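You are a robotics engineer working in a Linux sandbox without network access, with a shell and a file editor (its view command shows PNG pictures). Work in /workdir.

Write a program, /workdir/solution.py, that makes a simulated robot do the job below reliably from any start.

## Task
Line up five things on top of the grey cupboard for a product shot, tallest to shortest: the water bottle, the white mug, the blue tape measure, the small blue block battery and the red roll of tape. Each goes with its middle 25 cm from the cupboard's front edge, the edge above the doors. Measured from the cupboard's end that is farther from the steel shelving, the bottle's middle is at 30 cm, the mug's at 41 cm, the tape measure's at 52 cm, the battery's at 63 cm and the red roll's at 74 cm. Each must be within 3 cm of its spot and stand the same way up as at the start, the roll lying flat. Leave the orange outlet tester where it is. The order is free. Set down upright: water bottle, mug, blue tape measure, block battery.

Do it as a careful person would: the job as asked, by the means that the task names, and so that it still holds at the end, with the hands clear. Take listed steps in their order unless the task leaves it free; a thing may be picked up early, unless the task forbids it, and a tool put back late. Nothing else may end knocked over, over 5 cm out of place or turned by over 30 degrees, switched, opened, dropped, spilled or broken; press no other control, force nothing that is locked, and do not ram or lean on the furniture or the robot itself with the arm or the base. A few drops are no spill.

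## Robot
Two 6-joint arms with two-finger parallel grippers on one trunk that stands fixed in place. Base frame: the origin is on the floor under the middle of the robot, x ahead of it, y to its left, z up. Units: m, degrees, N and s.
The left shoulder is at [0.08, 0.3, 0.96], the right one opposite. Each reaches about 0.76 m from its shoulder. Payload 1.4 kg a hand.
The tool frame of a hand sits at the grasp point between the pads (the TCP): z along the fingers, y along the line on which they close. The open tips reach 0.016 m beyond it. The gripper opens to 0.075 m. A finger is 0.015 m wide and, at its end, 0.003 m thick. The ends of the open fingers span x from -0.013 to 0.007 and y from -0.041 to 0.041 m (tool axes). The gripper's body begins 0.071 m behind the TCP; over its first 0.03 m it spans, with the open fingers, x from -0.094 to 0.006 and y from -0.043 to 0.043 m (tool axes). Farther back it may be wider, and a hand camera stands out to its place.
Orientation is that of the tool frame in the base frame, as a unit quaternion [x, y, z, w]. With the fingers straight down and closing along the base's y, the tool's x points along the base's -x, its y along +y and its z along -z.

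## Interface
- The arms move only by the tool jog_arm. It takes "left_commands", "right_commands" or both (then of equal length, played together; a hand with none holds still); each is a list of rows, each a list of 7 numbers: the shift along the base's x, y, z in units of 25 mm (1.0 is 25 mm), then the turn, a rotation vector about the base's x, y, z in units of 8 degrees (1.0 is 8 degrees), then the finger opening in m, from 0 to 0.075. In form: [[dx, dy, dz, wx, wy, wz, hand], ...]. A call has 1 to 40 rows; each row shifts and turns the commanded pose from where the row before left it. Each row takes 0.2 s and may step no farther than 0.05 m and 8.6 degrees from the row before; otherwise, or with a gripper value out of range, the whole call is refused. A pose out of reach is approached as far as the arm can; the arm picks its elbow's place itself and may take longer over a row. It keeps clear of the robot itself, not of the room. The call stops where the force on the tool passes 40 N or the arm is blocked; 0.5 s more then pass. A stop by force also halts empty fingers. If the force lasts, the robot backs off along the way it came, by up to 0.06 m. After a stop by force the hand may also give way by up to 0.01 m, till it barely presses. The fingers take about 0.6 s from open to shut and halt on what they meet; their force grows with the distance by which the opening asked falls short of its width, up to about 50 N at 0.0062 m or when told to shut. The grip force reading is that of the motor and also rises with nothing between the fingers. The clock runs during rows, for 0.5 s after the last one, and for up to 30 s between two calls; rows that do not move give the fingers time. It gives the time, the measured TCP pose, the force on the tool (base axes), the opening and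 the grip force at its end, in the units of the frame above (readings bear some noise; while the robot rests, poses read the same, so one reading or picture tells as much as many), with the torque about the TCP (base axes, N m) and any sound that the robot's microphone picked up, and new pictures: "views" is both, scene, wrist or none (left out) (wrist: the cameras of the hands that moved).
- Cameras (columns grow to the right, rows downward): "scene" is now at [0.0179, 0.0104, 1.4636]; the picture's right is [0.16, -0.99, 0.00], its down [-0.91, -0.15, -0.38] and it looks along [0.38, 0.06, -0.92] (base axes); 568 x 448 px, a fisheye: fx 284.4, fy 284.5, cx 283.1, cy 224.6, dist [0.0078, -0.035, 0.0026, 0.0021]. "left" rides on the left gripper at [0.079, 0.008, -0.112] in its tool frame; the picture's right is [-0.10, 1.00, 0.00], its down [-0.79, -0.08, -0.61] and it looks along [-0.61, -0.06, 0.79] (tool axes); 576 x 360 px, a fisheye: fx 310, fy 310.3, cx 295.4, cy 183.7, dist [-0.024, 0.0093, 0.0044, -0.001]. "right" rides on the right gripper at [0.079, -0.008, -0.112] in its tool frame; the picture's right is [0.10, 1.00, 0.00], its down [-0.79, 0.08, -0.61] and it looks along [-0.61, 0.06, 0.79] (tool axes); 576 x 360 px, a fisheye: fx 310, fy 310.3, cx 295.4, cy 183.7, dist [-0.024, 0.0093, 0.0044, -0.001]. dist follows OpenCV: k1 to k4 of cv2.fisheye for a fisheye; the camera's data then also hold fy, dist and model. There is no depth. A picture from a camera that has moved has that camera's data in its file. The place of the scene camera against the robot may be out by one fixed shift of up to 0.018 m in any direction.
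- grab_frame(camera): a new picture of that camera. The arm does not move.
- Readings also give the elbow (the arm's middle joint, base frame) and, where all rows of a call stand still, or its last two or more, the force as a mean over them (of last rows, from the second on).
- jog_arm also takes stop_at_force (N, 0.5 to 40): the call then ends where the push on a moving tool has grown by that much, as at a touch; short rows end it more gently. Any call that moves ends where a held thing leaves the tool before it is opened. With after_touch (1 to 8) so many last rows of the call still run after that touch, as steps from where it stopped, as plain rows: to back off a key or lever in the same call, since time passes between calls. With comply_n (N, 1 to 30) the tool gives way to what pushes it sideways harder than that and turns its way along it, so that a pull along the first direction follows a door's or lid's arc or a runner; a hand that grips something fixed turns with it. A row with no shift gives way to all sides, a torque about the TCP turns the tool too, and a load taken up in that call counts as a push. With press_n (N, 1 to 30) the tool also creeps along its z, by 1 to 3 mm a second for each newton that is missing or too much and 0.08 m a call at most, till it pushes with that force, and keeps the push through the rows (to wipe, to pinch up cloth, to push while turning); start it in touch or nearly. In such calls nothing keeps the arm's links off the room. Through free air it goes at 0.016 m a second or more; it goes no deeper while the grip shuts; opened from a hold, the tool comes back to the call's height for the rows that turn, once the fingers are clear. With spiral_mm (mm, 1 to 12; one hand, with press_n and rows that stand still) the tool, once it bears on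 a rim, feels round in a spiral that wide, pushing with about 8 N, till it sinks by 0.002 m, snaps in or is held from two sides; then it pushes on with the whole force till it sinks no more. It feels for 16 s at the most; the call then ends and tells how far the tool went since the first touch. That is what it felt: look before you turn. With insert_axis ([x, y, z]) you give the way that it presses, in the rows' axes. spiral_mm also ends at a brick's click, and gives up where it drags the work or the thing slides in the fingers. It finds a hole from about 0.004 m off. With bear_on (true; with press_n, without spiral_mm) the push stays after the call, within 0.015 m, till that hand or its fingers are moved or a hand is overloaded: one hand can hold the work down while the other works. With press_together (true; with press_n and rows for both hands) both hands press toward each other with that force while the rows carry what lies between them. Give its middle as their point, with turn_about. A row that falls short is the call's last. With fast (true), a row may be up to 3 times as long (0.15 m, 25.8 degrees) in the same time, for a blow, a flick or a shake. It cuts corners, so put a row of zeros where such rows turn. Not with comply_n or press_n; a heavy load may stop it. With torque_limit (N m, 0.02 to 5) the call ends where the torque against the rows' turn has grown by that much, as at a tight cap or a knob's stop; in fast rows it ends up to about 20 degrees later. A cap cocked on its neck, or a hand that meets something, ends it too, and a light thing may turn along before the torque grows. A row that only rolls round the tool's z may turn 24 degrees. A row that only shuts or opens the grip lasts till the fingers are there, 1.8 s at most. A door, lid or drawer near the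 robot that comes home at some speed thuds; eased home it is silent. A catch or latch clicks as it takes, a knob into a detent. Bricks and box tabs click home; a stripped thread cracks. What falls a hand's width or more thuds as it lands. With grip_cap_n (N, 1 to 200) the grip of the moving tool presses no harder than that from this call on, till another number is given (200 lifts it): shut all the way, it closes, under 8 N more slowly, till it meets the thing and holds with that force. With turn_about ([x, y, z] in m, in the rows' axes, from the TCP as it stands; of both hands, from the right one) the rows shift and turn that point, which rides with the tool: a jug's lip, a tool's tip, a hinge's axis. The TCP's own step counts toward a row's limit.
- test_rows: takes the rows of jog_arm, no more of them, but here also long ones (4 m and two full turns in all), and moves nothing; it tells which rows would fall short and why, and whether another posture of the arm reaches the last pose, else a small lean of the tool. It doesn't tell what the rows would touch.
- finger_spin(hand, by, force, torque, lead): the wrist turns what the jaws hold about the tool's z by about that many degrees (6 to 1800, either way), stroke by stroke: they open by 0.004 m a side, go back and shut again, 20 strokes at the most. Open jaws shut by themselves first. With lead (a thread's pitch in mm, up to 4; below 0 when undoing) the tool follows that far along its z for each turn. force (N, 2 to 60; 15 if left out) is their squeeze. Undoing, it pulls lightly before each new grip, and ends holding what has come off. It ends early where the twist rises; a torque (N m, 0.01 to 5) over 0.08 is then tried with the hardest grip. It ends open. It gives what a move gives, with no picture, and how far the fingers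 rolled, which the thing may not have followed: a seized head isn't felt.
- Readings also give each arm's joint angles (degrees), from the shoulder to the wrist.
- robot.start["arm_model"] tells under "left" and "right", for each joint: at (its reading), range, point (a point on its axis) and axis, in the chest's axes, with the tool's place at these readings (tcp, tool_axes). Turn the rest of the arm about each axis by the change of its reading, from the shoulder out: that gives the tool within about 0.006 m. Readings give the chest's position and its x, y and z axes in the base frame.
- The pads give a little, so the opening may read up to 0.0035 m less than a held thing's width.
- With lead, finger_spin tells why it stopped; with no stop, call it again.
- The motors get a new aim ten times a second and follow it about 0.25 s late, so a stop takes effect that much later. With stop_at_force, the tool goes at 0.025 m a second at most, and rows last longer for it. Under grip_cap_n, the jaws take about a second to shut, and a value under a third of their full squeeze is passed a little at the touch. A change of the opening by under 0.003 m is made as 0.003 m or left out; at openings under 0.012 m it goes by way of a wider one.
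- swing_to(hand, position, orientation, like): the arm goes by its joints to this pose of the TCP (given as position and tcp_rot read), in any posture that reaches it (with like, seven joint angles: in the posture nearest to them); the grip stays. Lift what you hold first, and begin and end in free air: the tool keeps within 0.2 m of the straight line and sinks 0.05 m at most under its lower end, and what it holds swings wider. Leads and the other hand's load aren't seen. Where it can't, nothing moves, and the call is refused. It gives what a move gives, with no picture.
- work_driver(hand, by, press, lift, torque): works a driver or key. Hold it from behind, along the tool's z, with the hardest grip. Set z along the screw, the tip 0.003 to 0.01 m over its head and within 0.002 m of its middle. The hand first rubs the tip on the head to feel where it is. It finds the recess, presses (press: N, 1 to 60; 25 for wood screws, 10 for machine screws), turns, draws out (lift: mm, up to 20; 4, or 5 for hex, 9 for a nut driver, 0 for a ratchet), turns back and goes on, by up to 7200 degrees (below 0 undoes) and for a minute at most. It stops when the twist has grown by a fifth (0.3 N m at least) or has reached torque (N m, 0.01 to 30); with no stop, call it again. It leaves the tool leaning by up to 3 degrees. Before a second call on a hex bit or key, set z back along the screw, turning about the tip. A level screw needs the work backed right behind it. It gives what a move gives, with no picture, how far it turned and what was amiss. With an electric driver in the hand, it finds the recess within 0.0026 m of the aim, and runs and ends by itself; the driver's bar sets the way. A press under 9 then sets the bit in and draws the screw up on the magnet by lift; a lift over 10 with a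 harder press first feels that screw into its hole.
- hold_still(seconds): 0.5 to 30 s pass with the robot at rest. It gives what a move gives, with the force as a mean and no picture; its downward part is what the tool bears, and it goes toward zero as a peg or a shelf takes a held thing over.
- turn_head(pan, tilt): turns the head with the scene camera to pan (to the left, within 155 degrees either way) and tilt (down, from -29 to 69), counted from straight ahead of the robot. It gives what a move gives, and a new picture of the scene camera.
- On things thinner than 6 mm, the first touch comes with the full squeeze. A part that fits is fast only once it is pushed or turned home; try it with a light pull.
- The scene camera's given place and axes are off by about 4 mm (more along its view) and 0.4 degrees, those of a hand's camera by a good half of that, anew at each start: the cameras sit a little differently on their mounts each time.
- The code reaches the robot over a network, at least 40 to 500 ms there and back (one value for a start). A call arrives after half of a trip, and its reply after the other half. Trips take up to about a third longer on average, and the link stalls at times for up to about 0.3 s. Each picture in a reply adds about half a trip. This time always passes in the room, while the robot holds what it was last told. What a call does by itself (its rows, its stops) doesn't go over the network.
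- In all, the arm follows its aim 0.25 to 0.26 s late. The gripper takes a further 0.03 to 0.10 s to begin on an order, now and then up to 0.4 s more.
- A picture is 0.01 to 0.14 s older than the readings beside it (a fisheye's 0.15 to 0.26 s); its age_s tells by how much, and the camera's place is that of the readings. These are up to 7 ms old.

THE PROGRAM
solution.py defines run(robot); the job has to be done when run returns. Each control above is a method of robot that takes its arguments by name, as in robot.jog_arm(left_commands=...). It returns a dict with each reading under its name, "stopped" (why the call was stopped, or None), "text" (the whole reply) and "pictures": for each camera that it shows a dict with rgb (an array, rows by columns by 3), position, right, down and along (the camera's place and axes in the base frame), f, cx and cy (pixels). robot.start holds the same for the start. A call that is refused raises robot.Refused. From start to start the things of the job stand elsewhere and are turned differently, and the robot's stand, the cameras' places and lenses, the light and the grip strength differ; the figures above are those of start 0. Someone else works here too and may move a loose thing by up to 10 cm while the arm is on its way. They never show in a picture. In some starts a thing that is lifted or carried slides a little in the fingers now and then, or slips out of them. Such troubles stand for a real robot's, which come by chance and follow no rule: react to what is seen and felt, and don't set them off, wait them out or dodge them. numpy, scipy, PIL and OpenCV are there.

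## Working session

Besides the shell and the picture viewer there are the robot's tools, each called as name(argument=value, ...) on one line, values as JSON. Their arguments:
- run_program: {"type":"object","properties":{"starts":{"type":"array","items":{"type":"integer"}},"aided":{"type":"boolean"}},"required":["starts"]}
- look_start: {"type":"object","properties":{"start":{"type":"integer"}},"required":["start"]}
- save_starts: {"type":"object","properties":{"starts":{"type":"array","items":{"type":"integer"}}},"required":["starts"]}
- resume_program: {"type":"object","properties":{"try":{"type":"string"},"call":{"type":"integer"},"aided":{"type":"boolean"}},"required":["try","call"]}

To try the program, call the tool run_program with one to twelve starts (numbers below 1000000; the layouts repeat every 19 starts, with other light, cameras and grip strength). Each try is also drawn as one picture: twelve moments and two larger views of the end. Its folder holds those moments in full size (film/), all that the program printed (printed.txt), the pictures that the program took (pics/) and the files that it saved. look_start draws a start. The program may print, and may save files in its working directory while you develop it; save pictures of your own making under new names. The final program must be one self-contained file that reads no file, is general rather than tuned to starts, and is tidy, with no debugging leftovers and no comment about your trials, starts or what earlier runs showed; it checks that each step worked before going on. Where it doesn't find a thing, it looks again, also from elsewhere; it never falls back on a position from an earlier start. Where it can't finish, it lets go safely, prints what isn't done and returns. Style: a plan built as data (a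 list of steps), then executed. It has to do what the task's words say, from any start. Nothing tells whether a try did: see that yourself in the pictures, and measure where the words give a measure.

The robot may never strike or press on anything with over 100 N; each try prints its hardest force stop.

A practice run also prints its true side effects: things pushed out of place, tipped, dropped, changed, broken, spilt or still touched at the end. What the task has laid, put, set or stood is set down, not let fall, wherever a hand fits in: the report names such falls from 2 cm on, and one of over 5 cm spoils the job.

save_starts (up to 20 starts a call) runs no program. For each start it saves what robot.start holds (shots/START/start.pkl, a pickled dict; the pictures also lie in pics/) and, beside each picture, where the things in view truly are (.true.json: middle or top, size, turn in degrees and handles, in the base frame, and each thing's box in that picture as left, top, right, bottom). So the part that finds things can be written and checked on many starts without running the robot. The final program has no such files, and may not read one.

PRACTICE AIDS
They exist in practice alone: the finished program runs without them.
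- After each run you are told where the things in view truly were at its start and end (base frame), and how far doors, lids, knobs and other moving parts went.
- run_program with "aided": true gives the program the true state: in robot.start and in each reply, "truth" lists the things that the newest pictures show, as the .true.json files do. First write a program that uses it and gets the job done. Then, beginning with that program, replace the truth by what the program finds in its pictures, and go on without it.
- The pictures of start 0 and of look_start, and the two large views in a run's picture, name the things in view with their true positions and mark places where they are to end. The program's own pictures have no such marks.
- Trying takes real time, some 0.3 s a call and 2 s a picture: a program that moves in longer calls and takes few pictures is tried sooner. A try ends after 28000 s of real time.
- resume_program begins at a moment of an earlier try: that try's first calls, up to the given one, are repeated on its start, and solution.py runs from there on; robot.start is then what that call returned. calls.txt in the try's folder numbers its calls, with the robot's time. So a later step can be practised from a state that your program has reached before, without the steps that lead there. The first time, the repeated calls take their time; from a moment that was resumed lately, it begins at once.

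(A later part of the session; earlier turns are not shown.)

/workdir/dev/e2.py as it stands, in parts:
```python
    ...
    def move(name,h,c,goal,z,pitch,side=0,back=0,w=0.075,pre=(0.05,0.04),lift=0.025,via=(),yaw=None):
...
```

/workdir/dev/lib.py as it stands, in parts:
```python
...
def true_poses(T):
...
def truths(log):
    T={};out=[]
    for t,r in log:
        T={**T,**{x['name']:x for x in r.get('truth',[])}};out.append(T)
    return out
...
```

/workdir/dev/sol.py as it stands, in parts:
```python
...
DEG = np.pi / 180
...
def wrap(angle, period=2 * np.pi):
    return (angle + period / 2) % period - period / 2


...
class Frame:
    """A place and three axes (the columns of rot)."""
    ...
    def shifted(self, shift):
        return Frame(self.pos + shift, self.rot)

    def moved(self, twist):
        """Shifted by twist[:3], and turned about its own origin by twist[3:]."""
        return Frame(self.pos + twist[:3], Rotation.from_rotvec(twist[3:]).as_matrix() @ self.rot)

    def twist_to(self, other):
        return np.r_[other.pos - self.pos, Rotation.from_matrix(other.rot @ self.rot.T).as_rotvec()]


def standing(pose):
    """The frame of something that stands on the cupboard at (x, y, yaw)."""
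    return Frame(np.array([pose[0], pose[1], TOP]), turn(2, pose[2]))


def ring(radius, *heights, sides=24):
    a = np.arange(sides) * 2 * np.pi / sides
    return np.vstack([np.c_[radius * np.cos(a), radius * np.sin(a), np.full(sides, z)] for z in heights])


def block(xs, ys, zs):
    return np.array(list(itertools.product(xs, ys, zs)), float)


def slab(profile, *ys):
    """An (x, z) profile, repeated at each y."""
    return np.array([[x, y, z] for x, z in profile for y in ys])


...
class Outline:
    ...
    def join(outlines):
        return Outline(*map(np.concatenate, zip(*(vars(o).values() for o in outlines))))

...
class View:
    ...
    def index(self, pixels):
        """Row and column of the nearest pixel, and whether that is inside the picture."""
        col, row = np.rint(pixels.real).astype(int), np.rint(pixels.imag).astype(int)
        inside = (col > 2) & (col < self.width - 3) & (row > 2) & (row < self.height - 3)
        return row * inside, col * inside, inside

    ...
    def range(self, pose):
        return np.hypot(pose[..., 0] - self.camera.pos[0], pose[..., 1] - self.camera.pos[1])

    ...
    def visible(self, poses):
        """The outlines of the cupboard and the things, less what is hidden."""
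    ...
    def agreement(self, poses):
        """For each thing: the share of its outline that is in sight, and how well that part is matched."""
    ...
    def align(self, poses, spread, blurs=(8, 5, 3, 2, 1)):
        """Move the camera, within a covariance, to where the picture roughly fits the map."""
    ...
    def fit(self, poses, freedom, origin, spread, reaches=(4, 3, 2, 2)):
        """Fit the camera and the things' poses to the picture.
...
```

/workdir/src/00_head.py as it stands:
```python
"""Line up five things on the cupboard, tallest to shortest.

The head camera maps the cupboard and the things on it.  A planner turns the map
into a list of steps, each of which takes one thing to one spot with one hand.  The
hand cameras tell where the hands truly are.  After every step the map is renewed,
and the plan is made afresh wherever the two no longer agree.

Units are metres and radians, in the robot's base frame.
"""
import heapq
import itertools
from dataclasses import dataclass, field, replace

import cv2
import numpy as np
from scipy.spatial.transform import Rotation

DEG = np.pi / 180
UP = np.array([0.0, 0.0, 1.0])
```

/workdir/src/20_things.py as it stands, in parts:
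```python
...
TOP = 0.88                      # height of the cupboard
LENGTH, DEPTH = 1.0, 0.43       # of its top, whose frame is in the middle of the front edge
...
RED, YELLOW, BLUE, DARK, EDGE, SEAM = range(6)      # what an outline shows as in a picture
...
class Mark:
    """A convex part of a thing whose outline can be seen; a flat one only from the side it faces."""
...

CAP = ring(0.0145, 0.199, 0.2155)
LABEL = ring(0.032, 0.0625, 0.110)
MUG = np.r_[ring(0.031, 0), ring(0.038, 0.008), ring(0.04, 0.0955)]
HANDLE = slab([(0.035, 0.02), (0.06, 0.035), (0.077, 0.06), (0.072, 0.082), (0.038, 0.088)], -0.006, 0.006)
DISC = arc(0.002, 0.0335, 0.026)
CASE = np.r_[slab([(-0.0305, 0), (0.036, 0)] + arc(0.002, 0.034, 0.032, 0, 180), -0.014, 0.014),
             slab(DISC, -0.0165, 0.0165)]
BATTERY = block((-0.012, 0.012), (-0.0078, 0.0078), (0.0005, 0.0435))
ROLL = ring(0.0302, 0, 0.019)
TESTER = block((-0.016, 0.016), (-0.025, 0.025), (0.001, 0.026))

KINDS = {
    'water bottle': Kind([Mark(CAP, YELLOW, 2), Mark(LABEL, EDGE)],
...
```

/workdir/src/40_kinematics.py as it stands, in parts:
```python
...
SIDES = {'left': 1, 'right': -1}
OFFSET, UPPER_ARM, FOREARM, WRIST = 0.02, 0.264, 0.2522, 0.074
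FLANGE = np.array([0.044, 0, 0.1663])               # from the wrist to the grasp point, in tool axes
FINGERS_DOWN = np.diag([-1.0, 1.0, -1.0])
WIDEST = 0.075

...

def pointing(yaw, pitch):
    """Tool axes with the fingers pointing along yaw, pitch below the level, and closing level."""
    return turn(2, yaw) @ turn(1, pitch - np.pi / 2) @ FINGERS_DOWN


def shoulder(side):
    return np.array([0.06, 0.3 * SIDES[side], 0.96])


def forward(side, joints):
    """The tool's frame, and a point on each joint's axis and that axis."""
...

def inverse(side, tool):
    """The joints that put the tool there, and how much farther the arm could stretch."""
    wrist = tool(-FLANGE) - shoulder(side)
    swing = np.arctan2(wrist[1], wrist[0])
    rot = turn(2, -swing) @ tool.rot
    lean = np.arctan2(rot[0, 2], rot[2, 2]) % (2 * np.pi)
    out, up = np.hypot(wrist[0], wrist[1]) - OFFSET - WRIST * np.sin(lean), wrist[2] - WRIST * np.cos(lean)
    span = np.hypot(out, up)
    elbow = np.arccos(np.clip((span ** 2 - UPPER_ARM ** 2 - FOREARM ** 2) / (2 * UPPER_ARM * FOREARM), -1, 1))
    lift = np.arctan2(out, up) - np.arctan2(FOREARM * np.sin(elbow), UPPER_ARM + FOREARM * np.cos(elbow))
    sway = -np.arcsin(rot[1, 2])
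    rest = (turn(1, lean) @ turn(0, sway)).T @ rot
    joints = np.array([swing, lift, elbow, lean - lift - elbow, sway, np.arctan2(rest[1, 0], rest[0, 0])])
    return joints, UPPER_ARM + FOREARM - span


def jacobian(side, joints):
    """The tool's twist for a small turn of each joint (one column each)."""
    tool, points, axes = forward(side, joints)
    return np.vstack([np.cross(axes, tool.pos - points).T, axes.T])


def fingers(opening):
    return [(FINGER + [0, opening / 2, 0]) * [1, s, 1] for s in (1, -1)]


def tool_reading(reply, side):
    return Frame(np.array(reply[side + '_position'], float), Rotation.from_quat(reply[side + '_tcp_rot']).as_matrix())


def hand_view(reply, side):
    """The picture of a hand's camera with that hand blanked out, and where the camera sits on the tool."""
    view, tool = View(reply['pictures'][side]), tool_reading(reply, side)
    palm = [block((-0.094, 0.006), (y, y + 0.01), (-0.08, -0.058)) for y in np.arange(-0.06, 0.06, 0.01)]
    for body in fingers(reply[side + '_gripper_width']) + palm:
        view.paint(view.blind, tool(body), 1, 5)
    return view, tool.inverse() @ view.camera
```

```bash
cd /workdir/src; python3 - <<'E'
s=open('40_kinematics.py').read()
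a=s.index('def pointing'); b=s.index('def shoulder')
s=s[:a]+'''def stance_frame(stance):
    """The tool's frame for (x, y, z, yaw, pitch): fingers pointing along yaw, pitch below the level.

    They close level, and the hand's camera hangs under them.  Takes rows of stances too.
    """
    stance = np.asarray(stance, float)
    yaw, pitch = stance[..., 3], stance[..., 4]
    along = np.stack([np.cos(pitch) * np.cos(yaw), np.cos(pitch) * np.sin(yaw), -np.sin(pitch)], -1)
    across = np.stack([-np.sin(yaw), np.cos(yaw), 0 * yaw], -1)
    return Frame(stance[..., :3], np.stack([np.cross(across, along), across, along], -1))


'''+s[b:]
a=s.index('def inverse'); b=s.index('def fingers')
s=s[:a]+'''def inverse(side, tool):
    """The joints that put the tool there, and how much farther the arm could stretch.  Takes rows too."""
    x, y, z = np.moveaxis(tool.pos - tool.rot @ FLANGE - shoulder(side), -1, 0)
    swing = np.arctan2(y, x)
    axes = np.moveaxis(tool.rot, (-2, -1), (0, 1))
    ahead, across = axes[0] * np.cos(swing) + axes[1] * np.sin(swing), axes[1] * np.cos(swing) - axes[0] * np.sin(swing)
    lean = np.arctan2(ahead[2], axes[2, 2]) % (2 * np.pi)
    out, up = np.hypot(x, y) - OFFSET - WRIST * np.sin(lean), z - WRIST * np.cos(lean)
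    span = np.hypot(out, up)
    elbow = np.arccos(np.clip((span ** 2 - UPPER_ARM ** 2 - FOREARM ** 2) / (2 * UPPER_ARM * FOREARM), -1, 1))
    lift = np.arctan2(out, up) - np.arctan2(FOREARM * np.sin(elbow), UPPER_ARM + FOREARM * np.cos(elbow))
    under = ahead * np.cos(lean) - axes[2] * np.sin(lean)
    joints = [swing, lift, elbow, lean - lift - elbow, -np.arcsin(across[2]), np.arctan2(-under[1], under[0])]
    return np.stack(joints, -1), UPPER_ARM + FOREARM - span


def holding_torques(side, joints, weight, centre):
    """What each joint bears for a weight that hangs at this point of the tool."""
    tool, points, axes = forward(side, joints)
    return weight * np.cross(axes, tool(centre) - points)[:, 2]


'''+s[b:]
s=s.replace("FINGERS_DOWN = np.diag([-1.0, 1.0, -1.0])\n","JOINT_RANGE = np.array([(-100, -80, 0, -68, -80, -110), (100, 110, 152, 95, 80, 110)]) * DEG\n")
open('40_kinematics.py','w').write(s)
E
cat > 50_arm.py <<'E'


# ---------------------------------------------------------------- moving an arm

class Trouble(Exception):
    """A step cannot go on as planned."""


@dataclass
class Load:
    weight: float = 0.0
    centre: tuple = (0, 0, 0)   # in tool axes


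class Calibration:
    """Where a hand truly is when its joints read so and so: a Kalman filter fed by the hand's pictures.

    The state holds the joints' offsets, their bending under the hand and under a load, a twist
    of the whole arm about its shoulder, and a twist of the camera on its mount.
    """
    SPREAD = np.r_[np.array([0.35, 0.35, 0.35, 2.2, 2.2, 2.2]) * DEG, np.array([4, 4, 4]) * DEG,
                   np.array([0.1, 0.1, 0.1, 0.5, 0.5, 0.5]) * DEG,
                   [0.011] * 3, [0.5 * DEG] * 3, [0.0022] * 3, [0.25 * DEG] * 3]
    DRIFT = np.r_[[0.04 * DEG] * 6, np.zeros(9), [0.0007] * 3, np.zeros(9)]
    PLAY = np.diag(np.r_[[0.0008] * 3, [0.15 * DEG] * 3] ** 2)

    def __init__(self, side):
        self.side, self.state, self.cov = side, np.zeros(len(self.SPREAD)), np.diag(self.SPREAD ** 2)

    def tool(self, joints, load, state=None):
        offset, own, loaded, base, _ = np.split(self.state if state is None else state, [6, 9, 15, 21])
        bent = joints + offset + loaded * holding_torques(self.side, joints, load.weight, load.centre)
        bent[3:] += own * holding_torques(self.side, joints, 1, (0, 0, -0.1))[3:]
        pivot = Frame(shoulder(self.side), np.eye(3))
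        return pivot.moved(base) @ pivot.inverse() @ forward(self.side, bent)[0]

    def joints_for(self, goal, load):
        wanted = inverse(self.side, goal.shifted(-self.base_shift()))[0]
        joints = wanted - self.state[:6]
        for _ in range(3):
            joints = joints + wanted - inverse(self.side, self.tool(joints, load).shifted(-self.base_shift()))[0]
        return joints

    def base_shift(self):
        return self.state[15:18]

    def expect(self, joints, load, mount):
        """The camera's frame, its covariance, and how it depends on the state."""
        def camera(state):
            return self.tool(joints, load, state) @ mount.moved(state[-6:])
        frame = camera(self.state)
        slopes = np.array([frame.twist_to(camera(self.state + 1e-5 * e)) / 1e-5 for e in np.eye(len(self.state))]).T
        return frame, slopes @ self.cov @ slopes.T + self.PLAY, slopes

    def learn(self, slopes, spread, twist, spread_after):
        gain = self.cov @ slopes.T @ np.linalg.inv(spread)
        self.state = self.state + gain @ twist
        self.cov = self.cov - gain @ (spread - spread_after) @ gain.T + np.diag(self.DRIFT ** 2)


class Lag:
    """How far each soft joint trails its command: a bias, its friction and its give under a load."""
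    FRICTION = np.array([0.25, 0.42, 0.5, 0.4, 0.4, 0.36]) * DEG
    GIVE = 1 / np.array([80, 80, 80, 10, 10, 10])

    def __init__(self):
        self.state = np.r_[np.zeros(6), self.FRICTION, self.GIVE]
        self.cov = np.diag(np.r_[[0.2 * DEG] * 6, 0.3 * self.FRICTION, 0.2 * self.GIVE] ** 2)

    @staticmethod
    def terms(heading, torques):
        return np.hstack([np.eye(6), np.diag(heading), np.diag(torques)])

    def doubt_weight(self):
        """A new load may be heavier or lighter than thought."""
        common = np.r_[np.zeros(12), 0.25 * self.GIVE]
        self.cov = self.cov + np.outer(common, common)

    def learn(self, terms, lag):
        self.cov = self.cov + np.diag(np.r_[[0.1 * DEG] * 6, 0.05 * self.FRICTION, np.zeros(6)] ** 2)
        gain = self.cov @ terms.T @ np.linalg.inv(terms @ self.cov @ terms.T + (0.12 * DEG) ** 2 * np.eye(6))
        self.state = self.state + gain @ (lag - terms @ self.state)
        self.cov = self.cov - gain @ terms @ self.cov


def resample(path, shares):
    """Stances at these shares of a path's length; a radian of turn counts as 0.2 m."""
    along = path_lengths(path)
    return np.stack([np.interp(np.asarray(shares) * along[-1], along, c) for c in np.transpose(path)], -1)


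def path_lengths(path):
    return np.r_[0, np.cumsum(np.linalg.norm(np.diff(path, axis=0) * [1, 1, 1, 0.2, 0.2], axis=1) + 1e-9)]


class Arm:
    """Takes a hand through true stances, allowing for its calibration and its lag."""

    def __init__(self, robot, side):
        self.robot, self.side = robot, side
        self.calibration, self.lag = Calibration(side), Lag()
        self.reply = robot.start
        self.command = tool_reading(robot.start, side)
        self.heading = np.zeros(6)      # from -1 to 1: the way each joint last went
        self.opening, self.load = WIDEST, Load()
        self.aim = self.stance()

    def joints(self):
        return inverse(self.side, tool_reading(self.reply, self.side))[0]

    def tool(self):
        return self.calibration.tool(self.joints(), self.load)

    def stance(self):
        tool = self.tool()
        across, along = tool.rot[:, 1], tool.rot[:, 2]
        yaw = np.arctan2(-across[0], across[1])
        return np.r_[tool.pos, yaw, np.arctan2(-along[2], along[:2] @ [np.cos(yaw), np.sin(yaw)])]

    def width(self):
        return self.reply[self.side + '_gripper_width']

    def send(self, commands, openings, views):
        """Play commanded tool frames, one row each; frames too far apart get rows between them."""
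        rows, frames = [], []
        for before, frame, opening in zip([self.command] + commands, commands, openings):
            twist = before.twist_to(frame)
            parts = int(1 + max(np.linalg.norm(twist[:3]) / 0.048, np.linalg.norm(twist[3:]) / (8.3 * DEG)))
            rows += [[*map(float, twist / parts / ([0.025] * 3 + [8 * DEG] * 3)), float(opening)]] * parts
            frames += [before.moved(twist * (k + 1) / parts) for k in range(parts)]
        while rows:
            now, rows = rows[:40], rows[40:]
            self.reply = self.robot.jog_arm(**{self.side + '_commands': now}, views='none' if rows else views)
            self.command, self.opening, frames = frames[len(now) - 1], now[-1][6], frames[40:]
            if self.reply['stopped']:
                self.command, self.aim = tool_reading(self.reply, self.side), self.stance()
                raise Trouble(f"the {self.side} arm stopped: {self.reply['stopped']}")

    def follow(self, path, speed=0.08, load=None, opening=None, views='none', free=True):
        """Go smoothly along a path.  A change of load or opening is spread over the move.

        free tells that nothing is touched at the end, so that the lag can be learnt from it.
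        """
        path = np.vstack([self.aim, path])
        before, self.load = self.load, load or self.load
        count = int(np.ceil(max(3, path_lengths(path)[-1] / speed / 0.2 + 1, 2 * abs(self.load.weight - before.weight))))
        shares = 0.5 - 0.5 * np.cos(np.pi * np.arange(1, count + 1) / count)
        centre = (self.load if self.load.weight else before).centre
        previous, commands = self.joints(), []
        for share, stance in zip(shares, resample(path, shares)):
            borne = Load(before.weight + share * (self.load.weight - before.weight), centre)
            joints = self.calibration.joints_for(stance_frame(stance), borne)
            self.heading = np.clip(self.heading + (joints - previous) / (0.12 * DEG), -1, 1)
            terms = self.lag.terms(self.heading, holding_torques(self.side, joints, borne.weight, borne.centre))
            commands.append(forward(self.side, joints + terms @ self.lag.state)[0])
            previous = joints
        openings = self.opening + shares * ((self.opening if opening is None else opening) - self.opening)
        self.aim = path[-1]
        self.send(commands + commands[-1:], np.r_[openings, openings[-1]].clip(0, WIDEST), views)
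        if free:
            self.lag.learn(terms, inverse(self.side, self.command)[0] - self.joints())

    def settle(self, tolerance, tries=3):
        """Correct the stance until the hand is within a tolerance of its aim; tells whether it is."""
        for _ in range(tries):
            if self.miss() > tolerance:
                self.follow([self.aim])
        return self.miss() <= tolerance

    def miss(self):
        return np.linalg.norm(self.tool().pos - self.aim[:3])

    def work_fingers(self, openings, views='none'):
        self.send([self.command] * len(openings), openings, views)

    def relax(self):
        """Let the command rest where the hand is, so that it presses on nothing."""
        self.load, self.heading = Load(), np.zeros(6)
        self.aim = self.stance()
        self.send([forward(self.side, self.joints() + self.lag.state[:6])[0]] * 2, [self.opening] * 2, 'none')
E
cd ../dev; cat > t.py <<'E'
from lib import *
from scipy.linalg import block_diag
np.set_printoptions(precision=1)
U=np.array([1000]*3+[1/DEG]*3)
log=pickle.load(open('../runs/004_start0/log.pkl','rb')); T=truths(log)
C={h:Calibration(h) for h in SIDES}
st=np.array([[.6,-.2,.95,.3,.6],[.5,-.4,1,-.3,.2]]); q,sl=inverse('right',stance_frame(st)); print(abs(forward('right',q[1])[0].twist_to(stance_frame(st[1]))).max())
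for i,(t,r) in enumerate(log):
    for h in r.get('pictures',{}):
        if h in SIDES and i>0:
            P=true_poses(T[i]); v,m=hand_view(r,h); q=inverse(h,tool_reading(r,h))[0]
            o,S,H=C[h].expect(q,Load(),m); v.camera=o
            if len(v.visible(P).points)<10: continue
            v.align(P,S*2); Q,Cp=v.fit(P,{},o,S); tw=o.twist_to(v.camera); C[h].learn(H,S,tw,Cp)
            print(i,t,h[0],tw*U,'w',r[h+'_gripper_width'],{n[:3]:round(float(a[1]),2) for n,a in v.agreement(P).items() if a[0]>.2})
E
python3 t.py
```

```text
1.1102230246251565e-16
9 pre+ l [-8.9 -6.6 21.4 -2.  -2.9 -1.5] w 0.075 {'wat': 0.54}
12 grasp+ l [ 1.1  2.3  0.1  0.  -0.  -0.6] w 0.075 {'wat': 0.43}
13 shut l [ 4.   4.2 -0.   0.4 -0.3 -0.7] w 0.0301 {'wat': 0.23}
15 lift+ l [ 2.1  1.  -1.  -0.2 -0.2 -0.2] w 0.0301 {'wat': 0.33}
17 carry+ l [-0.7  0.3  3.1 -0.1 -0.4  0.4] w 0.0301 {'wat': 0.12}
20 down l [ 1.8 -0.2 -2.3 -0.  -0.1 -0.3] w 0.0301 {'wat': 0.3}
23 down l [ 0.5  0.3 -0.5 -0.   0.  -0. ] w 0.0301 {'wat': 0.32}
26 down l [-0.6  0.5  0.6 -0.1 -0.2  0.1] w 0.0301 {'wat': 0.32}
29 down l [-0.7  0.6  0.6 -0.1 -0.3  0.1] w 0.0301 {'wat': 0.35}
30 open l [-0.1 -1.1 -0.4 -0.1  0.1 -0.1] w 0.0747 {'wat': 0.34}
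31 off l [-1.9  0.  -1.2  0.2  1.   1.5] w 0.0747 {'wat': 0.56}
37 pre+ r [-3.5 -0.7 -5.4  2.3  3.3 -1.7] w 0.036 {'cup': 0.72, 'mug': 0.9, 'tap': 0.86, 'out': 0.58}
41 grasp+ r [ 0.7 -0.7  1.7  0.1  0.1  0. ] w 0.036 {'cup': 0.43, 'mug': 0.72, 'red': 0.87, 'out': 0.6}
42 shut r [ 0.4 -0.1 -0.1  0.  -0.3  0.2] w 0.0124 {'wat': 0.48, 'cup': 0.37, 'mug': 0.42, 'out': 0.64}
44 lift+ r [-0.5  0.  -2.1  0.2  0.  -0.1] w 0.0077 {'wat': 0.1, 'cup': 0.67, 'mug': 0.33, 'red': 0.87, 'out': 0.51}
46 carry+ r [ -1.7   0.9 -13.   -0.3   0.5   0. ] w 0.0077 {'wat': 0.69, 'mug': 0.49}
49 down r [ 1.3 -1.   6.9  0.3 -0.3 -0.1] w 0.0077 {'wat': 0.74, 'mug': 0.51}
52 down r [ 1.1  0.   3.9  0.  -0.1 -0.1] w 0.0077 {'wat': 0.74, 'mug': 0.59}
55 down r [ 0.9 -0.4  2.1  0.  -0.1 -0.1] w 0.0077 {'wat': 0.75, 'mug': 0.48}
58 open r [ 1.2  0.7  0.9  0.  -0.1 -0. ] w 0.0357 {'wat': 0.7, 'mug': 0.72}
60 off r [-0.9  2.9 -2.8 -0.   0.2  0.2] w 0.0357 {'wat': 0.83, 'mug': 0.54}
66 pre+ r [ 2.3  7.9 -2.2  0.6 -0.   0.1] w 0.0747 {'cup': 0.69, 'tap': 0.5, 'bat': 0.78}
69 grasp+ r [ 1.3  0.9  0.6  0.3 -0.2 -0. ] w 0.0747 {'cup': 0.75, 'tap': 0.69, 'bat': 0.8}
70 shut r [ 0.8  0.9  0.2  0.2 -0.   0. ] w 0.026 {'cup': 0.68, 'tap': 0.56, 'bat': 0.69}
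72 lift+ r [-1.8  2.9 -3.4  0.1  0.2  0. ] w 0.026 {'cup': 0.67, 'tap': 0.62, 'bat': 0.05}
75 carry+ r [-1.3 -4.3  2.2 -0.  -0.2 -0.3] w 0.0257 {'cup': 0.6, 'mug': 0.74, 'bat': 0.11}
78 down r [ 0.1 -1.3  2.4  0.  -0.3 -0.1] w 0.0257 {'cup': 0.59, 'mug': 0.71, 'bat': 0.17}
81 down r [-0.5 -0.2  0.4  0.   0.   0. ] w 0.0257 {'cup': 0.51, 'mug': 0.8, 'bat': 0.55}
84 down r [ 0.2 -0.2  0.5  0.  -0.1 -0. ] w 0.0257 {'cup': 0.53, 'mug': 0.79, 'bat': 0.69}
85 open r [ 0.4  3.1  0.4  0.  -0.   0.1] w 0.075 {'cup': 0.57, 'mug': 0.73, 'bat': 0.59}
86 off r [ 1.   1.3 -2.4 -0.   0.1  0.1] w 0.075 {'mug': 0.74, 'tap': 0.65, 'bat': 0.63}
92 pre+ r [ 0.9 -0.4  1.8  0.2 -0.2 -0. ] w 0.075 {'wat': 0.73, 'cup': 0.68, 'mug': 0.76, 'tap': 0.43, 'bat': 0.77, 'red': 0.6}
95 grasp+ r [ 1.1 -0.6  0.2  0.2  0.1  0.2] w 0.075 {'cup': 0.64, 'mug': 0.72, 'tap': 0.46, 'bat': 0.56}
96 shut r [-0.7 -0.7 -0.9  0.2  0.   0. ] w 0.0319 {'cup': 0.62, 'mug': 0.71, 'tap': 0.35, 'bat': 0.81}
98 lift+ r [-2.5 -0.4 -6.9  0.1  0.8  0.2] w 0.0319 {'cup': 0.68, 'mug': 0.7, 'tap': 0.06, 'bat': 0.73, 'red': 0.79}
101 carry+ r [-3.9 -2.7 -7.5 -0.1  0.8 -0.2] w 0.0319 {'wat': 0.37, 'mug': 0.76, 'tap': 0.06, 'bat': 0.64}
104 down r [ 1.9  0.1  4.7  0.1 -0.3 -0. ] w 0.0319 {'mug': 0.52, 'tap': 0.38, 'bat': 0.46}
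107 down r [ 0.9  0.4  3.9  0.1 -0.3  0. ] w 0.0319 {'mug': 0.6, 'tap': 0.36, 'bat': 0.48}
110 down r [ 1.2  0.2  4.   0.1 -0.3 -0. ] w 0.0319 {'mug': 0.71, 'tap': 0.37, 'bat': 0.51}
113 down r [-0.1 -0.1  2.3  0.  -0.2  0. ] w 0.0319 {'mug': 0.69, 'tap': 0.27, 'bat': 0.55}
114 open r [ 0.7  0.   2.2  0.1 -0.1  0. ] w 0.075 {'mug': 0.66, 'tap': 0.4, 'bat': 0.68}
115 off r [ 2.2  0.3 -1.4 -0.2  0.1 -0.1] w 0.075 {'wat': 0.67, 'mug': 0.82, 'tap': 0.41, 'bat': 0.77}
121 pre+ r [-1.3 -1.3 -0.7 -0.1 -0.4  0.1] w 0.075 {'wat': 0.85, 'cup': 0.68, 'mug': 0.58, 'tap': 0.81, 'red': 0.73}
124 grasp+ r [ 0.1  0.5  2.  -0.1 -0.2  0.1] w 0.075 {'cup': 0.56, 'mug': 0.42, 'tap': 0.62, 'red': 0.62}
125 shut r [-0.5 -1.3  1.  -0.2 -0.  -0. ] w 0.0189 {'wat': 0.8, 'cup': 0.58, 'mug': 0.71, 'tap': 0.91, 'bat': 0.88, 'red': 0.51}
127 lift+ r [-3.1 -1.  -3.4 -0.2  0.4 -0. ] w 0.0186 {'wat': 0.92, 'cup': 0.64, 'mug': 0.51, 'tap': 0.51, 'bat': 0.8, 'red': 0.03}
130 carry+ r [-1.7  2.2 -3.4  0.3  0.4  0.1] w 0.0149 {'cup': 0.62, 'bat': 0.84, 'red': 0.1}
133 down r [-0.1  0.6  1.7  0.1 -0.1  0. ] w 0.0149 {'bat': 0.72, 'red': 0.41}
136 down r [ 0.1  0.1  1.5  0.1 -0.2 -0. ] w 0.0149 {'bat': 0.73, 'red': 0.36}
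139 open r [ 1.7  0.2  1.8  0.2 -0.  -0. ] w 0.075 {'bat': 0.76, 'red': 0.64}
140 off r [ 1.7  1.7 -1.1  0.1  0.1  0.1] w 0.075 {'cup': 0.74, 'tap': 0.62, 'bat': 0.84, 'red': 0.64}
```

```bash
cd /workdir/src; python3 - <<'E'
s=open('20_things.py').read()
a=s.index('@dataclass\nclass Kind'); b=s.index('CAP = ring')
s=s[:a]+'''@dataclass
class Grasp:
    """How a thing is taken: where the grasp point goes, counted from the middle of its foot."""
    height: float
    pitches: tuple              # in degrees, the best first
    ways_in: tuple              # each a list of (back, up) from the grasp, the first far enough off for a look
    widths: tuple               # between the fingers, when they point along the thing's x or y; round things have one
    weight: float               # N
    ahead: float = 0.0
    aside: float = 0.0          # to the left or the right
    gap: float = 0.014          # at each finger, when open


@dataclass
class Kind:
    """The shape of a thing, about the middle of its foot."""
    marks: list
    solids: list                # convex bodies that make it up
    posts: list                 # upright cylinders (x, y, radius, height) that enclose it
    grasp: Grasp = None
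    period: float = 0.0         # the turn after which its marks look the same; 0 if they are round
    middle: float = 0.0         # how far along its x the middle of the whole thing lies


'''+s[b:]
a=s.index('KINDS = {')
s=s[:a]+'''SLANT, DIVE = ((0.06, 0.05), (0.025, 0.02)), ((0.02, 0.08), (0.012, 0.035))
KINDS = {
    'water bottle': Kind(
        [Mark(CAP, YELLOW, 2), Mark(LABEL, EDGE)], [ring(0.032, 0, 0.14), np.r_[ring(0.032, 0.14), CAP]],
        [(0, 0, 0.033, 0.17), (0, 0, 0.02, 0.216)],
        Grasp(0.203, (5, 0, -8), (((0.1, 0.005), (0.045, 0)),), (0.031,), 4.9, ahead=-0.002, gap=0.02)),
    'red roll': Kind(
        [Mark(ROLL, RED)], [ROLL], [(0, 0, 0.031, 0.019)],
        Grasp(0.018, (42, 39), (((0.06, 0.05), (0.03, 0.012), (0.018, 0.002)), ((0.025, 0.08), (0.02, 0.03), (0.012, 0.004))),
              (0.062,), 0.4, ahead=-0.007)),
    'outlet tester': Kind(
        [Mark(TESTER, YELLOW)], [TESTER * [1.1, 1.8, 1.1]], [(0, y, 0.023, 0.028) for y in (-0.025, 0, 0.025)],
        period=np.pi),
    'tape measure': Kind(
        [Mark(CASE, DARK, 2)] + [Mark(slab(DISC, 0.0165 * s), BLUE, 0.5, (0, s, 0)) for s in (-1, 1)], [CASE],
        [(x, 0, 0.018, 0.067) for x in (-0.022, -0.007, 0.007, 0.022)],
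        Grasp(0.046, (37, 33, 43), (SLANT, DIVE), (0.032,), 2.2), np.pi),
    'battery': Kind(
        [Mark(BATTERY, BLUE)], [BATTERY], [(x, 0, 0.012, 0.048) for x in (-0.005, 0.005)],
        Grasp(0.034, (39, 35, 45), (SLANT, DIVE), (0.018, 0.026), 0.45, ahead=-0.003), np.pi),
    'mug': Kind(
        [Mark(MUG, EDGE, 2), Mark(ring(0.036, 0.0955), EDGE, 1, (0, 0, 1))], [MUG, HANDLE],
        [(0, 0, 0.04, 0.096), (0.05, 0, 0.01, 0.09), (0.068, 0, 0.01, 0.09)],
        Grasp(0.088, (35, 32, 29), (((0.03, 0.06), (0.004, 0.028)),), (0.008,), 3.0, ahead=0.002, aside=0.0355),
        middle=0.011),
}

FROM_FRONT = 0.25
FROM_END = {'water bottle': 0.30, 'mug': 0.41, 'tape measure': 0.52, 'battery': 0.63, 'red roll': 0.74}


def middle_of(name, pose):
    return standing(pose)([KINDS[name].middle, 0, 0])[:2]


def spot_of(name, cupboard):
    """Where a thing belongs.  Seen from the doors, the shelving stands at the cupboard's right."""
    return standing(cupboard)([FROM_FRONT, LENGTH / 2 - FROM_END[name], 0])[:2]


def off_spot(name, poses):
    return np.linalg.norm(middle_of(name, poses[name]) - spot_of(name, poses['cupboard']))
'''
open('20_things.py','w').write(s)
E
cat > 60_plan.py <<'E'


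# ---------------------------------------------------------------- planning

CLOSE_ENOUGH = 0.017            # from its spot, as seen, for a thing to count as placed
LIFTS = (0.016, 0.032)          # things are carried low, and come to no harm if they slip out
YAWS = np.arange(-70, 71, 10) * DEG
SHELVING = [(x, -LENGTH / 2 - 0.07, 0.05, 1.0) for x in np.arange(-0.05, DEPTH, 0.05)]


@dataclass
class Step:
    """One hand takes one thing to a new pose.  The paths are rows of stances."""
    name: str
    side: str
    start: np.ndarray
    end: np.ndarray
    width: float
    reach: np.ndarray           # from rest to the first look at the thing
    way_in: np.ndarray          # on to the grasp
    carry: np.ndarray           # from the grasp to the release
    way_out: np.ndarray         # and back to rest
    cost: float


def rest_stance(side):
    return np.array([0.24, 0.43 * SIDES[side], 1.05, 32 * DEG * SIDES[side], 45 * DEG])


def opening_for(name, width):
    return min(WIDEST, width + 2 * KINDS[name].grasp.gap)


def posts_of(poses):
    """The upright cylinders (x, y, radius, top) that a hand has to keep clear of."""
    rows = []
    for name, pose in poses.items():
        posts = np.array(SHELVING if name == 'cupboard' else KINDS[name].posts, float)
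        rows.append(np.c_[standing(pose)(posts[:, :3])[:, :2], posts[:, 2], TOP + posts[:, 3]])
    return np.vstack(rows)


def hand_balls(opening):
    """Balls (x, y, z, radius) in tool axes that enclose the hand with its camera."""
    finger = [(0.002, 0.001, 0.014, 0.003), (0, 0.002, 0, 0.005), (-0.002, 0.005, -0.017, 0.008),
              (-0.005, 0.011, -0.036, 0.011), (-0.006, 0.02, -0.056, 0.013), (-0.04, 0.01, -0.05, 0.018)]
    balls = [(x, s * (y + opening / 2), z, r) for x, y, z, r in finger for s in (-1, 1)]
    balls += [(x, y, -0.08, 0.02) for x in (-0.014, -0.06) for y in (-0.033, 0, 0.033)]
    balls += [(-0.044, 0, z, 0.04) for z in (-0.125, -0.166)] + [(-0.044, 0, -0.22, 0.045)]
    return np.array(balls + [(0.02, 0, -0.105, 0.012), (0.046, 0, -0.108, 0.012), (0.079, 0, -0.112, 0.02)])


def risk(clearance, reserve):
    """What a pose costs for coming near to things, or to the limit of the arm's reach."""
    cost = (0.012 / np.maximum(clearance, 1e-4)) ** 2 + (0.008 / np.maximum(reserve + 0.002, 1e-4)) ** 2
    return np.where((clearance > 0.003) & (reserve > 0.002), cost, np.inf)


class StepPlanner:
    """Finds the safest way for one hand to move one thing, with all else standing still."""

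    def __init__(self, name, poses, side, base_shift):
        self.name, self.pose, self.side, self.base_shift = name, poses[name], side, base_shift
        self.grasp = KINDS[name].grasp
        self.others = posts_of({n: p for n, p in poses.items() if n != name})

    def risks(self, stances, balls, posts, held=()):
        """The risk of each stance.  held are the carried posts (ahead, left, radius, down to their foot)."""
        tool = stance_frame(stances)
        joints, reserve = inverse(self.side, tool.shifted(-self.base_shift))
        reserve[((joints < JOINT_RANGE[0]) | (joints > JOINT_RANGE[1])).any(1)] = 0
        clearance = np.full(len(stances), 0.2)
        usable = reserve > 0
        if not usable.any():
            return risk(clearance, reserve)
        pos, rot, heading = tool.pos[usable], tool.rot[usable], np.exp(1j * stances[usable, 3])
        probes = [(pos + rot @ ball[:3], ball[3]) for ball in balls]
        wrist = pos - rot @ FLANGE
        probes += [(wrist + share * (shoulder(self.side) + 0.1 * UP - wrist), 0.05) for share in (0.2, 0.35, 0.5)]
        probes = [(p[:, 0] + 1j * p[:, 1], radius, p[:, 2] - radius) for p, radius in probes]
        probes += [(pos[:, 0] + 1j * pos[:, 1] + heading * (ahead + 1j * left), radius, pos[:, 2] - down)
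                   for ahead, left, radius, down in held]
        least = clearance[usable]
        for place, radius, bottom in probes:
            near = posts[posts[:, 3] > bottom.min() - 0.04]
            if len(near):
                beside = abs(place - (near[:, :1] + 1j * near[:, 1:2])) - radius - near[:, 2:3]
                least = np.minimum(least, np.maximum(beside, bottom - near[:, 3:]).min(0))
        clearance[usable] = least
        return risk(clearance, reserve)

    def path_risk(self, path, *obstacles):
        count = int(path_lengths(path)[-1] / 0.008) + 2
        return self.risks(resample(path, np.linspace(0, 1, count)), *obstacles).max()

    def stance_at(self, pose, yaw, pitch, aside):
        place = standing([*pose[:2], yaw])([self.grasp.ahead, aside, self.grasp.height])
        return np.r_[place, yaw, pitch]

    def access(self, stance, pose, width):
        """The safest way between rest and a grasp of the thing at pose: its risk, the reach and the way in."""
        balls, ahead = hand_balls(opening_for(self.name, width)), np.r_[np.cos(stance[3]), np.sin(stance[3]), 0, 0, 0]
        everything, best = np.r_[self.others, posts_of({self.name: pose})], (np.inf, None, None)
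        for rank, way in enumerate(self.grasp.ways_in):
            way_in = np.array([stance - back * ahead + [0, 0, up, 0, 0] for back, up in way] + [stance])
            near = 0.3 * rank + self.path_risk(way_in, balls, self.others)
            for height in (1.03, 1.16):
                if near < best[0]:
                    above = np.r_[way_in[0, :2], max(height, way_in[0, 2]), stance[3:]]
                    gate = above - ahead * np.clip((above[0] - 0.4) / ahead[0], 0, 0.12)
                    gate[0] = min(gate[0], 0.4)
                    reach = np.array([rest_stance(self.side), gate, above, way_in[0]])
                    cost = near + 0.5 * self.path_risk(reach, balls, everything)
                    if cost < best[0]:
                        best = cost, reach, way_in
        return best

    def best_accesses(self, options, width_of, count=3):
        """Of options (cost, stance, pose), the few with the safest access, as (cost, option, reach, way in)."""
        stances = np.array([o[1] for o in options])
        widest = hand_balls(opening_for(self.name, max(self.grasp.widths)))
        first = np.array([o[0] for o in options]) + self.risks(stances, widest, self.others)
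        found = []
        for index in np.argsort(first)[:3 * count]:
            if np.isfinite(first[index]) and (len(found) < count or first[index] < found[count - 1][0]):
                cost, stance, pose = options[index]
                danger, reach, way_in = self.access(stance, pose, width_of(stance))
                if np.isfinite(danger):
                    found = sorted(found + [(cost + danger, pose, reach, way_in)], key=lambda f: f[0])
        return found[:count]

    def awkward(self, stance):
        out = stance[:2] - shoulder(self.side)[:2]
        return 0.4 * (stance[3] - np.arctan2(out[1], out[0])) ** 2

    def faces(self, yaw):
        """The width that the fingers meet at this yaw, and how far the hand is off square with it."""
        widths = self.grasp.widths
        if not KINDS[self.name].period:
            return widths[0], 0.0
        skew = wrap(yaw - self.pose[2], np.pi / len(widths))
        return widths[int(round((yaw - skew - self.pose[2]) / (np.pi / 2))) % 2 % len(widths)], skew

    def picks(self, pitch, aside):
        options = []
        for yaw in YAWS + wrap(self.pose[2], 10 * DEG):
            stance, skew = self.stance_at(self.pose, yaw, pitch, aside), self.faces(yaw)[1]
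            if abs(skew) < 25 * DEG:
                options.append((self.awkward(stance) + 0.6 * (skew / (10 * DEG)) ** 2, stance, self.pose))
        return self.best_accesses(options, lambda stance: self.faces(stance[3])[0]) if options else []

    def places(self, grip, aside, spot):
        width, skew = self.faces(grip[3])
        options = []
        for yaw, short in itertools.product(YAWS, (0, 0.005, 0.01)):
            pose = np.array([0, 0, self.pose[2] + skew + yaw - grip[3]])
            pose[:2] = spot - middle_of(self.name, pose) - [short, 0]
            stance = self.stance_at(pose, yaw, grip[4], aside)
            cost = self.awkward(stance) + 0.1 * (yaw - grip[3]) ** 2 + 0.5 * (short / 0.01) ** 2
            options.append((cost, stance, pose))
        return self.best_accesses(options, lambda stance: width)

    def route(self, grip, release, lift, bound):
        """The safest low path from the grasp to the release, and its risk, if that can be under a bound."""
        width, skew = self.faces(grip[3])
        posts = posts_of({self.name: self.pose + [0, 0, skew]})
        place = (posts[:, 0] - grip[0] + 1j * (posts[:, 1] - grip[1])) * np.exp(-1j * grip[3])
        held = np.c_[place.real, place.imag, posts[:, 2], np.full(len(posts), self.grasp.height)]
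        obstacles = hand_balls(width), self.others, held
        ends = np.array([grip, release]) + [0, 0, lift, 0, 0]
        least = self.risks(np.r_[ends, [release]], *obstacles).max()
        if least >= bound:
            return np.inf, None
        best = self.path_risk(ends, *obstacles), ends
        if best[0] > least + 0.25:
            detour = self.detour(ends, obstacles)
            if detour is not None:
                best = min(best, (self.path_risk(detour, *obstacles) + 0.1, detour), key=lambda b: b[0])
        return max(best[0], least), np.vstack([grip, best[1], release])

    def detour(self, ends, obstacles, cell=0.012):
        """The cheapest way between two stances over a grid of x, y and yaw, smoothed."""
        axes = [np.arange(0.46, 0.76, cell), np.arange(ends[:, 1].min() - 0.13, ends[:, 1].max() + 0.13, cell),
                [ends[0, 2]], np.arange(ends[:, 3].min() - 30 * DEG, ends[:, 3].max() + 35 * DEG, 10 * DEG), [ends[0, 4]]]
        grid = np.stack(np.meshgrid(*axes, indexing='ij'), -1)[:, :, 0, :, 0]
        nodes, number = grid.reshape(-1, 5), np.arange(grid[..., 0].size).reshape(grid.shape[:3])
        cost = 0.3 + np.minimum(self.risks(nodes, *obstacles), 50) ** 2
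        links = [(number[:-1], number[1:]), (number[:, :-1], number[:, 1:]), (number[..., :-1], number[..., 1:]),
                 (number[:-1, :-1], number[1:, 1:]), (number[:-1, 1:], number[1:, :-1])]
        a, b = (np.concatenate([link[k].ravel() for link in links]) for k in (0, 1))
        scale = [1, 1, 1, 0.1, 0]
        graph = csr_matrix(((cost[a] + cost[b]) * np.linalg.norm((nodes[a] - nodes[b]) * scale, axis=1), (a, b)),
                           (len(nodes),) * 2)
        first, node = (np.argmin(np.linalg.norm((nodes - end) * scale, axis=1) + 1e-4 * np.sqrt(cost)) for end in ends)
        before, path = dijkstra(graph, False, first, return_predecessors=True)[1], [ends[1]]
        while node >= 0:
            path, node = [nodes[node]] + path, before[node]
        path = np.array([ends[0]] + path)
        for _ in range(4):
            path[1:-1] = (path[:-2] + 2 * path[1:-1] + path[2:]) / 4
        return path

    def step_to(self, spot, bound):
        """The cheapest step that brings the thing's middle to a spot, if it costs less than a bound."""
        candidates = []
        for (rank, pitch), aside in itertools.product(enumerate(self.grasp.pitches), {self.grasp.aside, -self.grasp.aside}):
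            for pick in self.picks(pitch * DEG, aside):
                if not candidates or pick[0] + 0.2 * rank < min(c[0] for c in candidates) + 0.5:
                    candidates += [(0.2 * rank + pick[0] + place[0], pick, place)
                                   for place in self.places(pick[3][-1], aside, spot)]
        step = None
        for cost, (_, _, reach, way_in), (_, end, back, way_out) in sorted(candidates, key=lambda c: c[0])[:5]:
            for rank, lift in enumerate(LIFTS):
                danger, carry = self.route(way_in[-1], way_out[-1], lift, bound - cost - 0.5 * rank)
                if cost + danger + 0.5 * rank < bound:
                    step = Step(self.name, self.side, self.pose, end, self.faces(way_in[-1, 3])[0], reach, way_in,
                                carry, np.r_[back, way_out][::-1], cost + danger + 0.5 * rank)
                    bound = step.cost - 0.2
        return step


def plan_step(name, spot, poses, base_shifts):
    step = None
    for side in sorted(SIDES, key=lambda s: np.linalg.norm(shoulder(s)[:2] - (spot + poses[name][:2]) / 2)):
        step = StepPlanner(name, poses, side, base_shifts[side]).step_to(spot, step.cost if step else 40) or step
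    return step


def waiting_spots(name, poses, count=2):
    """Places where a thing would be in nobody's way for a while."""
    cupboard = standing(poses['cupboard'])
    spots = cupboard(block(np.arange(0.05, 0.26, 0.025), np.arange(-0.42, 0.43, 0.02), [0]))[:, :2]
    busy = [p[:2] for n, p in poses.items() if n in KINDS and n != name]
    for other in set(FROM_END) - {name}:
        if other in poses and off_spot(other, poses) > CLOSE_ENOUGH:
            for end in (poses[other][:2], spot_of(other, poses['cupboard'])):
                busy += [end - [back, 0] for back in (0, 0.07, 0.14)]
    room = np.linalg.norm(spots[:, None] - busy, axis=2).min(1) if busy else np.ones(len(spots))
    reach = np.min([np.linalg.norm(spots - shoulder(s)[:2], axis=1) for s in SIDES], 0)
    score = np.minimum(room, 0.11) - 0.15 * np.linalg.norm(spots - poses[name][:2], axis=1) - (reach > 0.64)
    chosen = []
    for _ in range(count):
        chosen.append(spots[score.argmax()])
        score[np.linalg.norm(spots - chosen[-1], axis=1) < 0.1] = -2
    return chosen


def make_plan(poses, names, base_shifts, effort=90):
    """A list of steps that brings the named things to their spots, or as many of them as it can.

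    Best-first search over the order.  A thing may be put aside first, but only once.
    """
    def offer(cost, poses, steps):
        left = [n for n in names if off_spot(n, poses) > CLOSE_ENOUGH]
        reached.append((len(left), cost, steps))
        if not left:
            heapq.heappush(queue, (cost, next(tick), cost, poses, steps, None, None))
        for name in left:
            moves = [(0, spot_of(name, poses['cupboard']))]
            if len(left) > 1 and all(step.name != name for step in steps):
                moves += [(3 + k, spot) for k, spot in enumerate(waiting_spots(name, poses))]
            for extra, spot in moves:
                heapq.heappush(queue, (cost + extra + 3 * len(left), next(tick), cost, poses, steps, name, spot))

    queue, reached, tick, known = [], [], itertools.count(), {}
    offer(0, poses, [])
    while queue and effort:
        _, _, cost, poses, steps, name, spot = heapq.heappop(queue)
        if name is None:
            return steps
        key = name, spot.round(3).tobytes(), np.round([middle_of(n, poses[n]) / 0.03 for n in names]).tobytes()
        if key not in known:
            known[key], effort = True, effort - 1
            step = plan_step(name, spot, poses, base_shifts)
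            if step:
                offer(cost + 1 + step.cost, {**poses, name: step.end}, steps + [step])
    return min(reached, key=lambda r: r[:2])[2]
E
sed -i 's/^from scipy.spatial.transform/from scipy.sparse import csr_matrix\nfrom scipy.sparse.csgraph import dijkstra\nfrom scipy.spatial.transform/' 00_head.py
cd ../dev; cat > tp.py <<'E'
from lib import *
import json
def start_poses(s):
    T={}
    for f in glob.glob(f'/workdir/shots/{s}/pics/*.true.json'):
        T.update({t['name']:t for t in json.load(open(f))['things']})
    return true_poses(T)
if __name__=='__main__':
  n=[0]; ps=sol.plan_step
  def cnt(*a): n[0]+=1; return ps(*a)
  sol.plan_step=cnt
  for s in map(int,sys.argv[1:]):
    P=start_poses(s); t=time.time(); n[0]=0
    names=[k for k in FROM_END if k in P]
    plan=make_plan(P,names,{h:np.zeros(3) for h in SIDES})
    print(s,len(names),'%.0fs'%(time.time()-t),n[0],' | '.join('%s %s %.1f y%.0f>%.0f p%.0f%s%s'%(st.name[:3],st.side[0],st.cost,st.carry[0,3]/DEG,st.carry[-1,3]/DEG,st.carry[0,4]/DEG,' D' if len(st.carry)>4 else '',' TMP' if np.linalg.norm(st.end[:2]-spot_of(st.name,P['cupboard']))>.03 else '') for st in plan),flush=True)
E
export OMP_NUM_THREADS=1 OPENBLAS_NUM_THREADS=1; timeout 500 python3 tp.py 0 1 2 3
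```

```text
0 5 2s 5 wat l 0.5 y-40>-30 p0 | mug r 0.9 y10>10 p29 | tap r 1.7 y0>30 p33 | bat r 0.9 y-47>0 p39 | red r 1.1 y3>-10 p39
1 5 1s 5 wat l 0.2 y-28>-20 p5 | mug r 1.7 y0>10 p29 | tap r 1.6 y0>20 p33 | bat r 1.0 y-35>10 p39 | red r 0.8 y10>0 p39
2 4 1s 4 wat l 0.2 y-22>-20 p5 | mug r 1.8 y0>10 p29 | tap r 1.3 y0>20 p33 | red r 0.6 y11>-10 p39
3 5 1s 5 wat l 0.6 y-32>-30 p0 D | mug r 1.1 y10>10 p29 | tap r 1.2 y0>20 p33 | bat r 0.9 y-40>0 p35 | red r 1.2 y11>-10 p39
```

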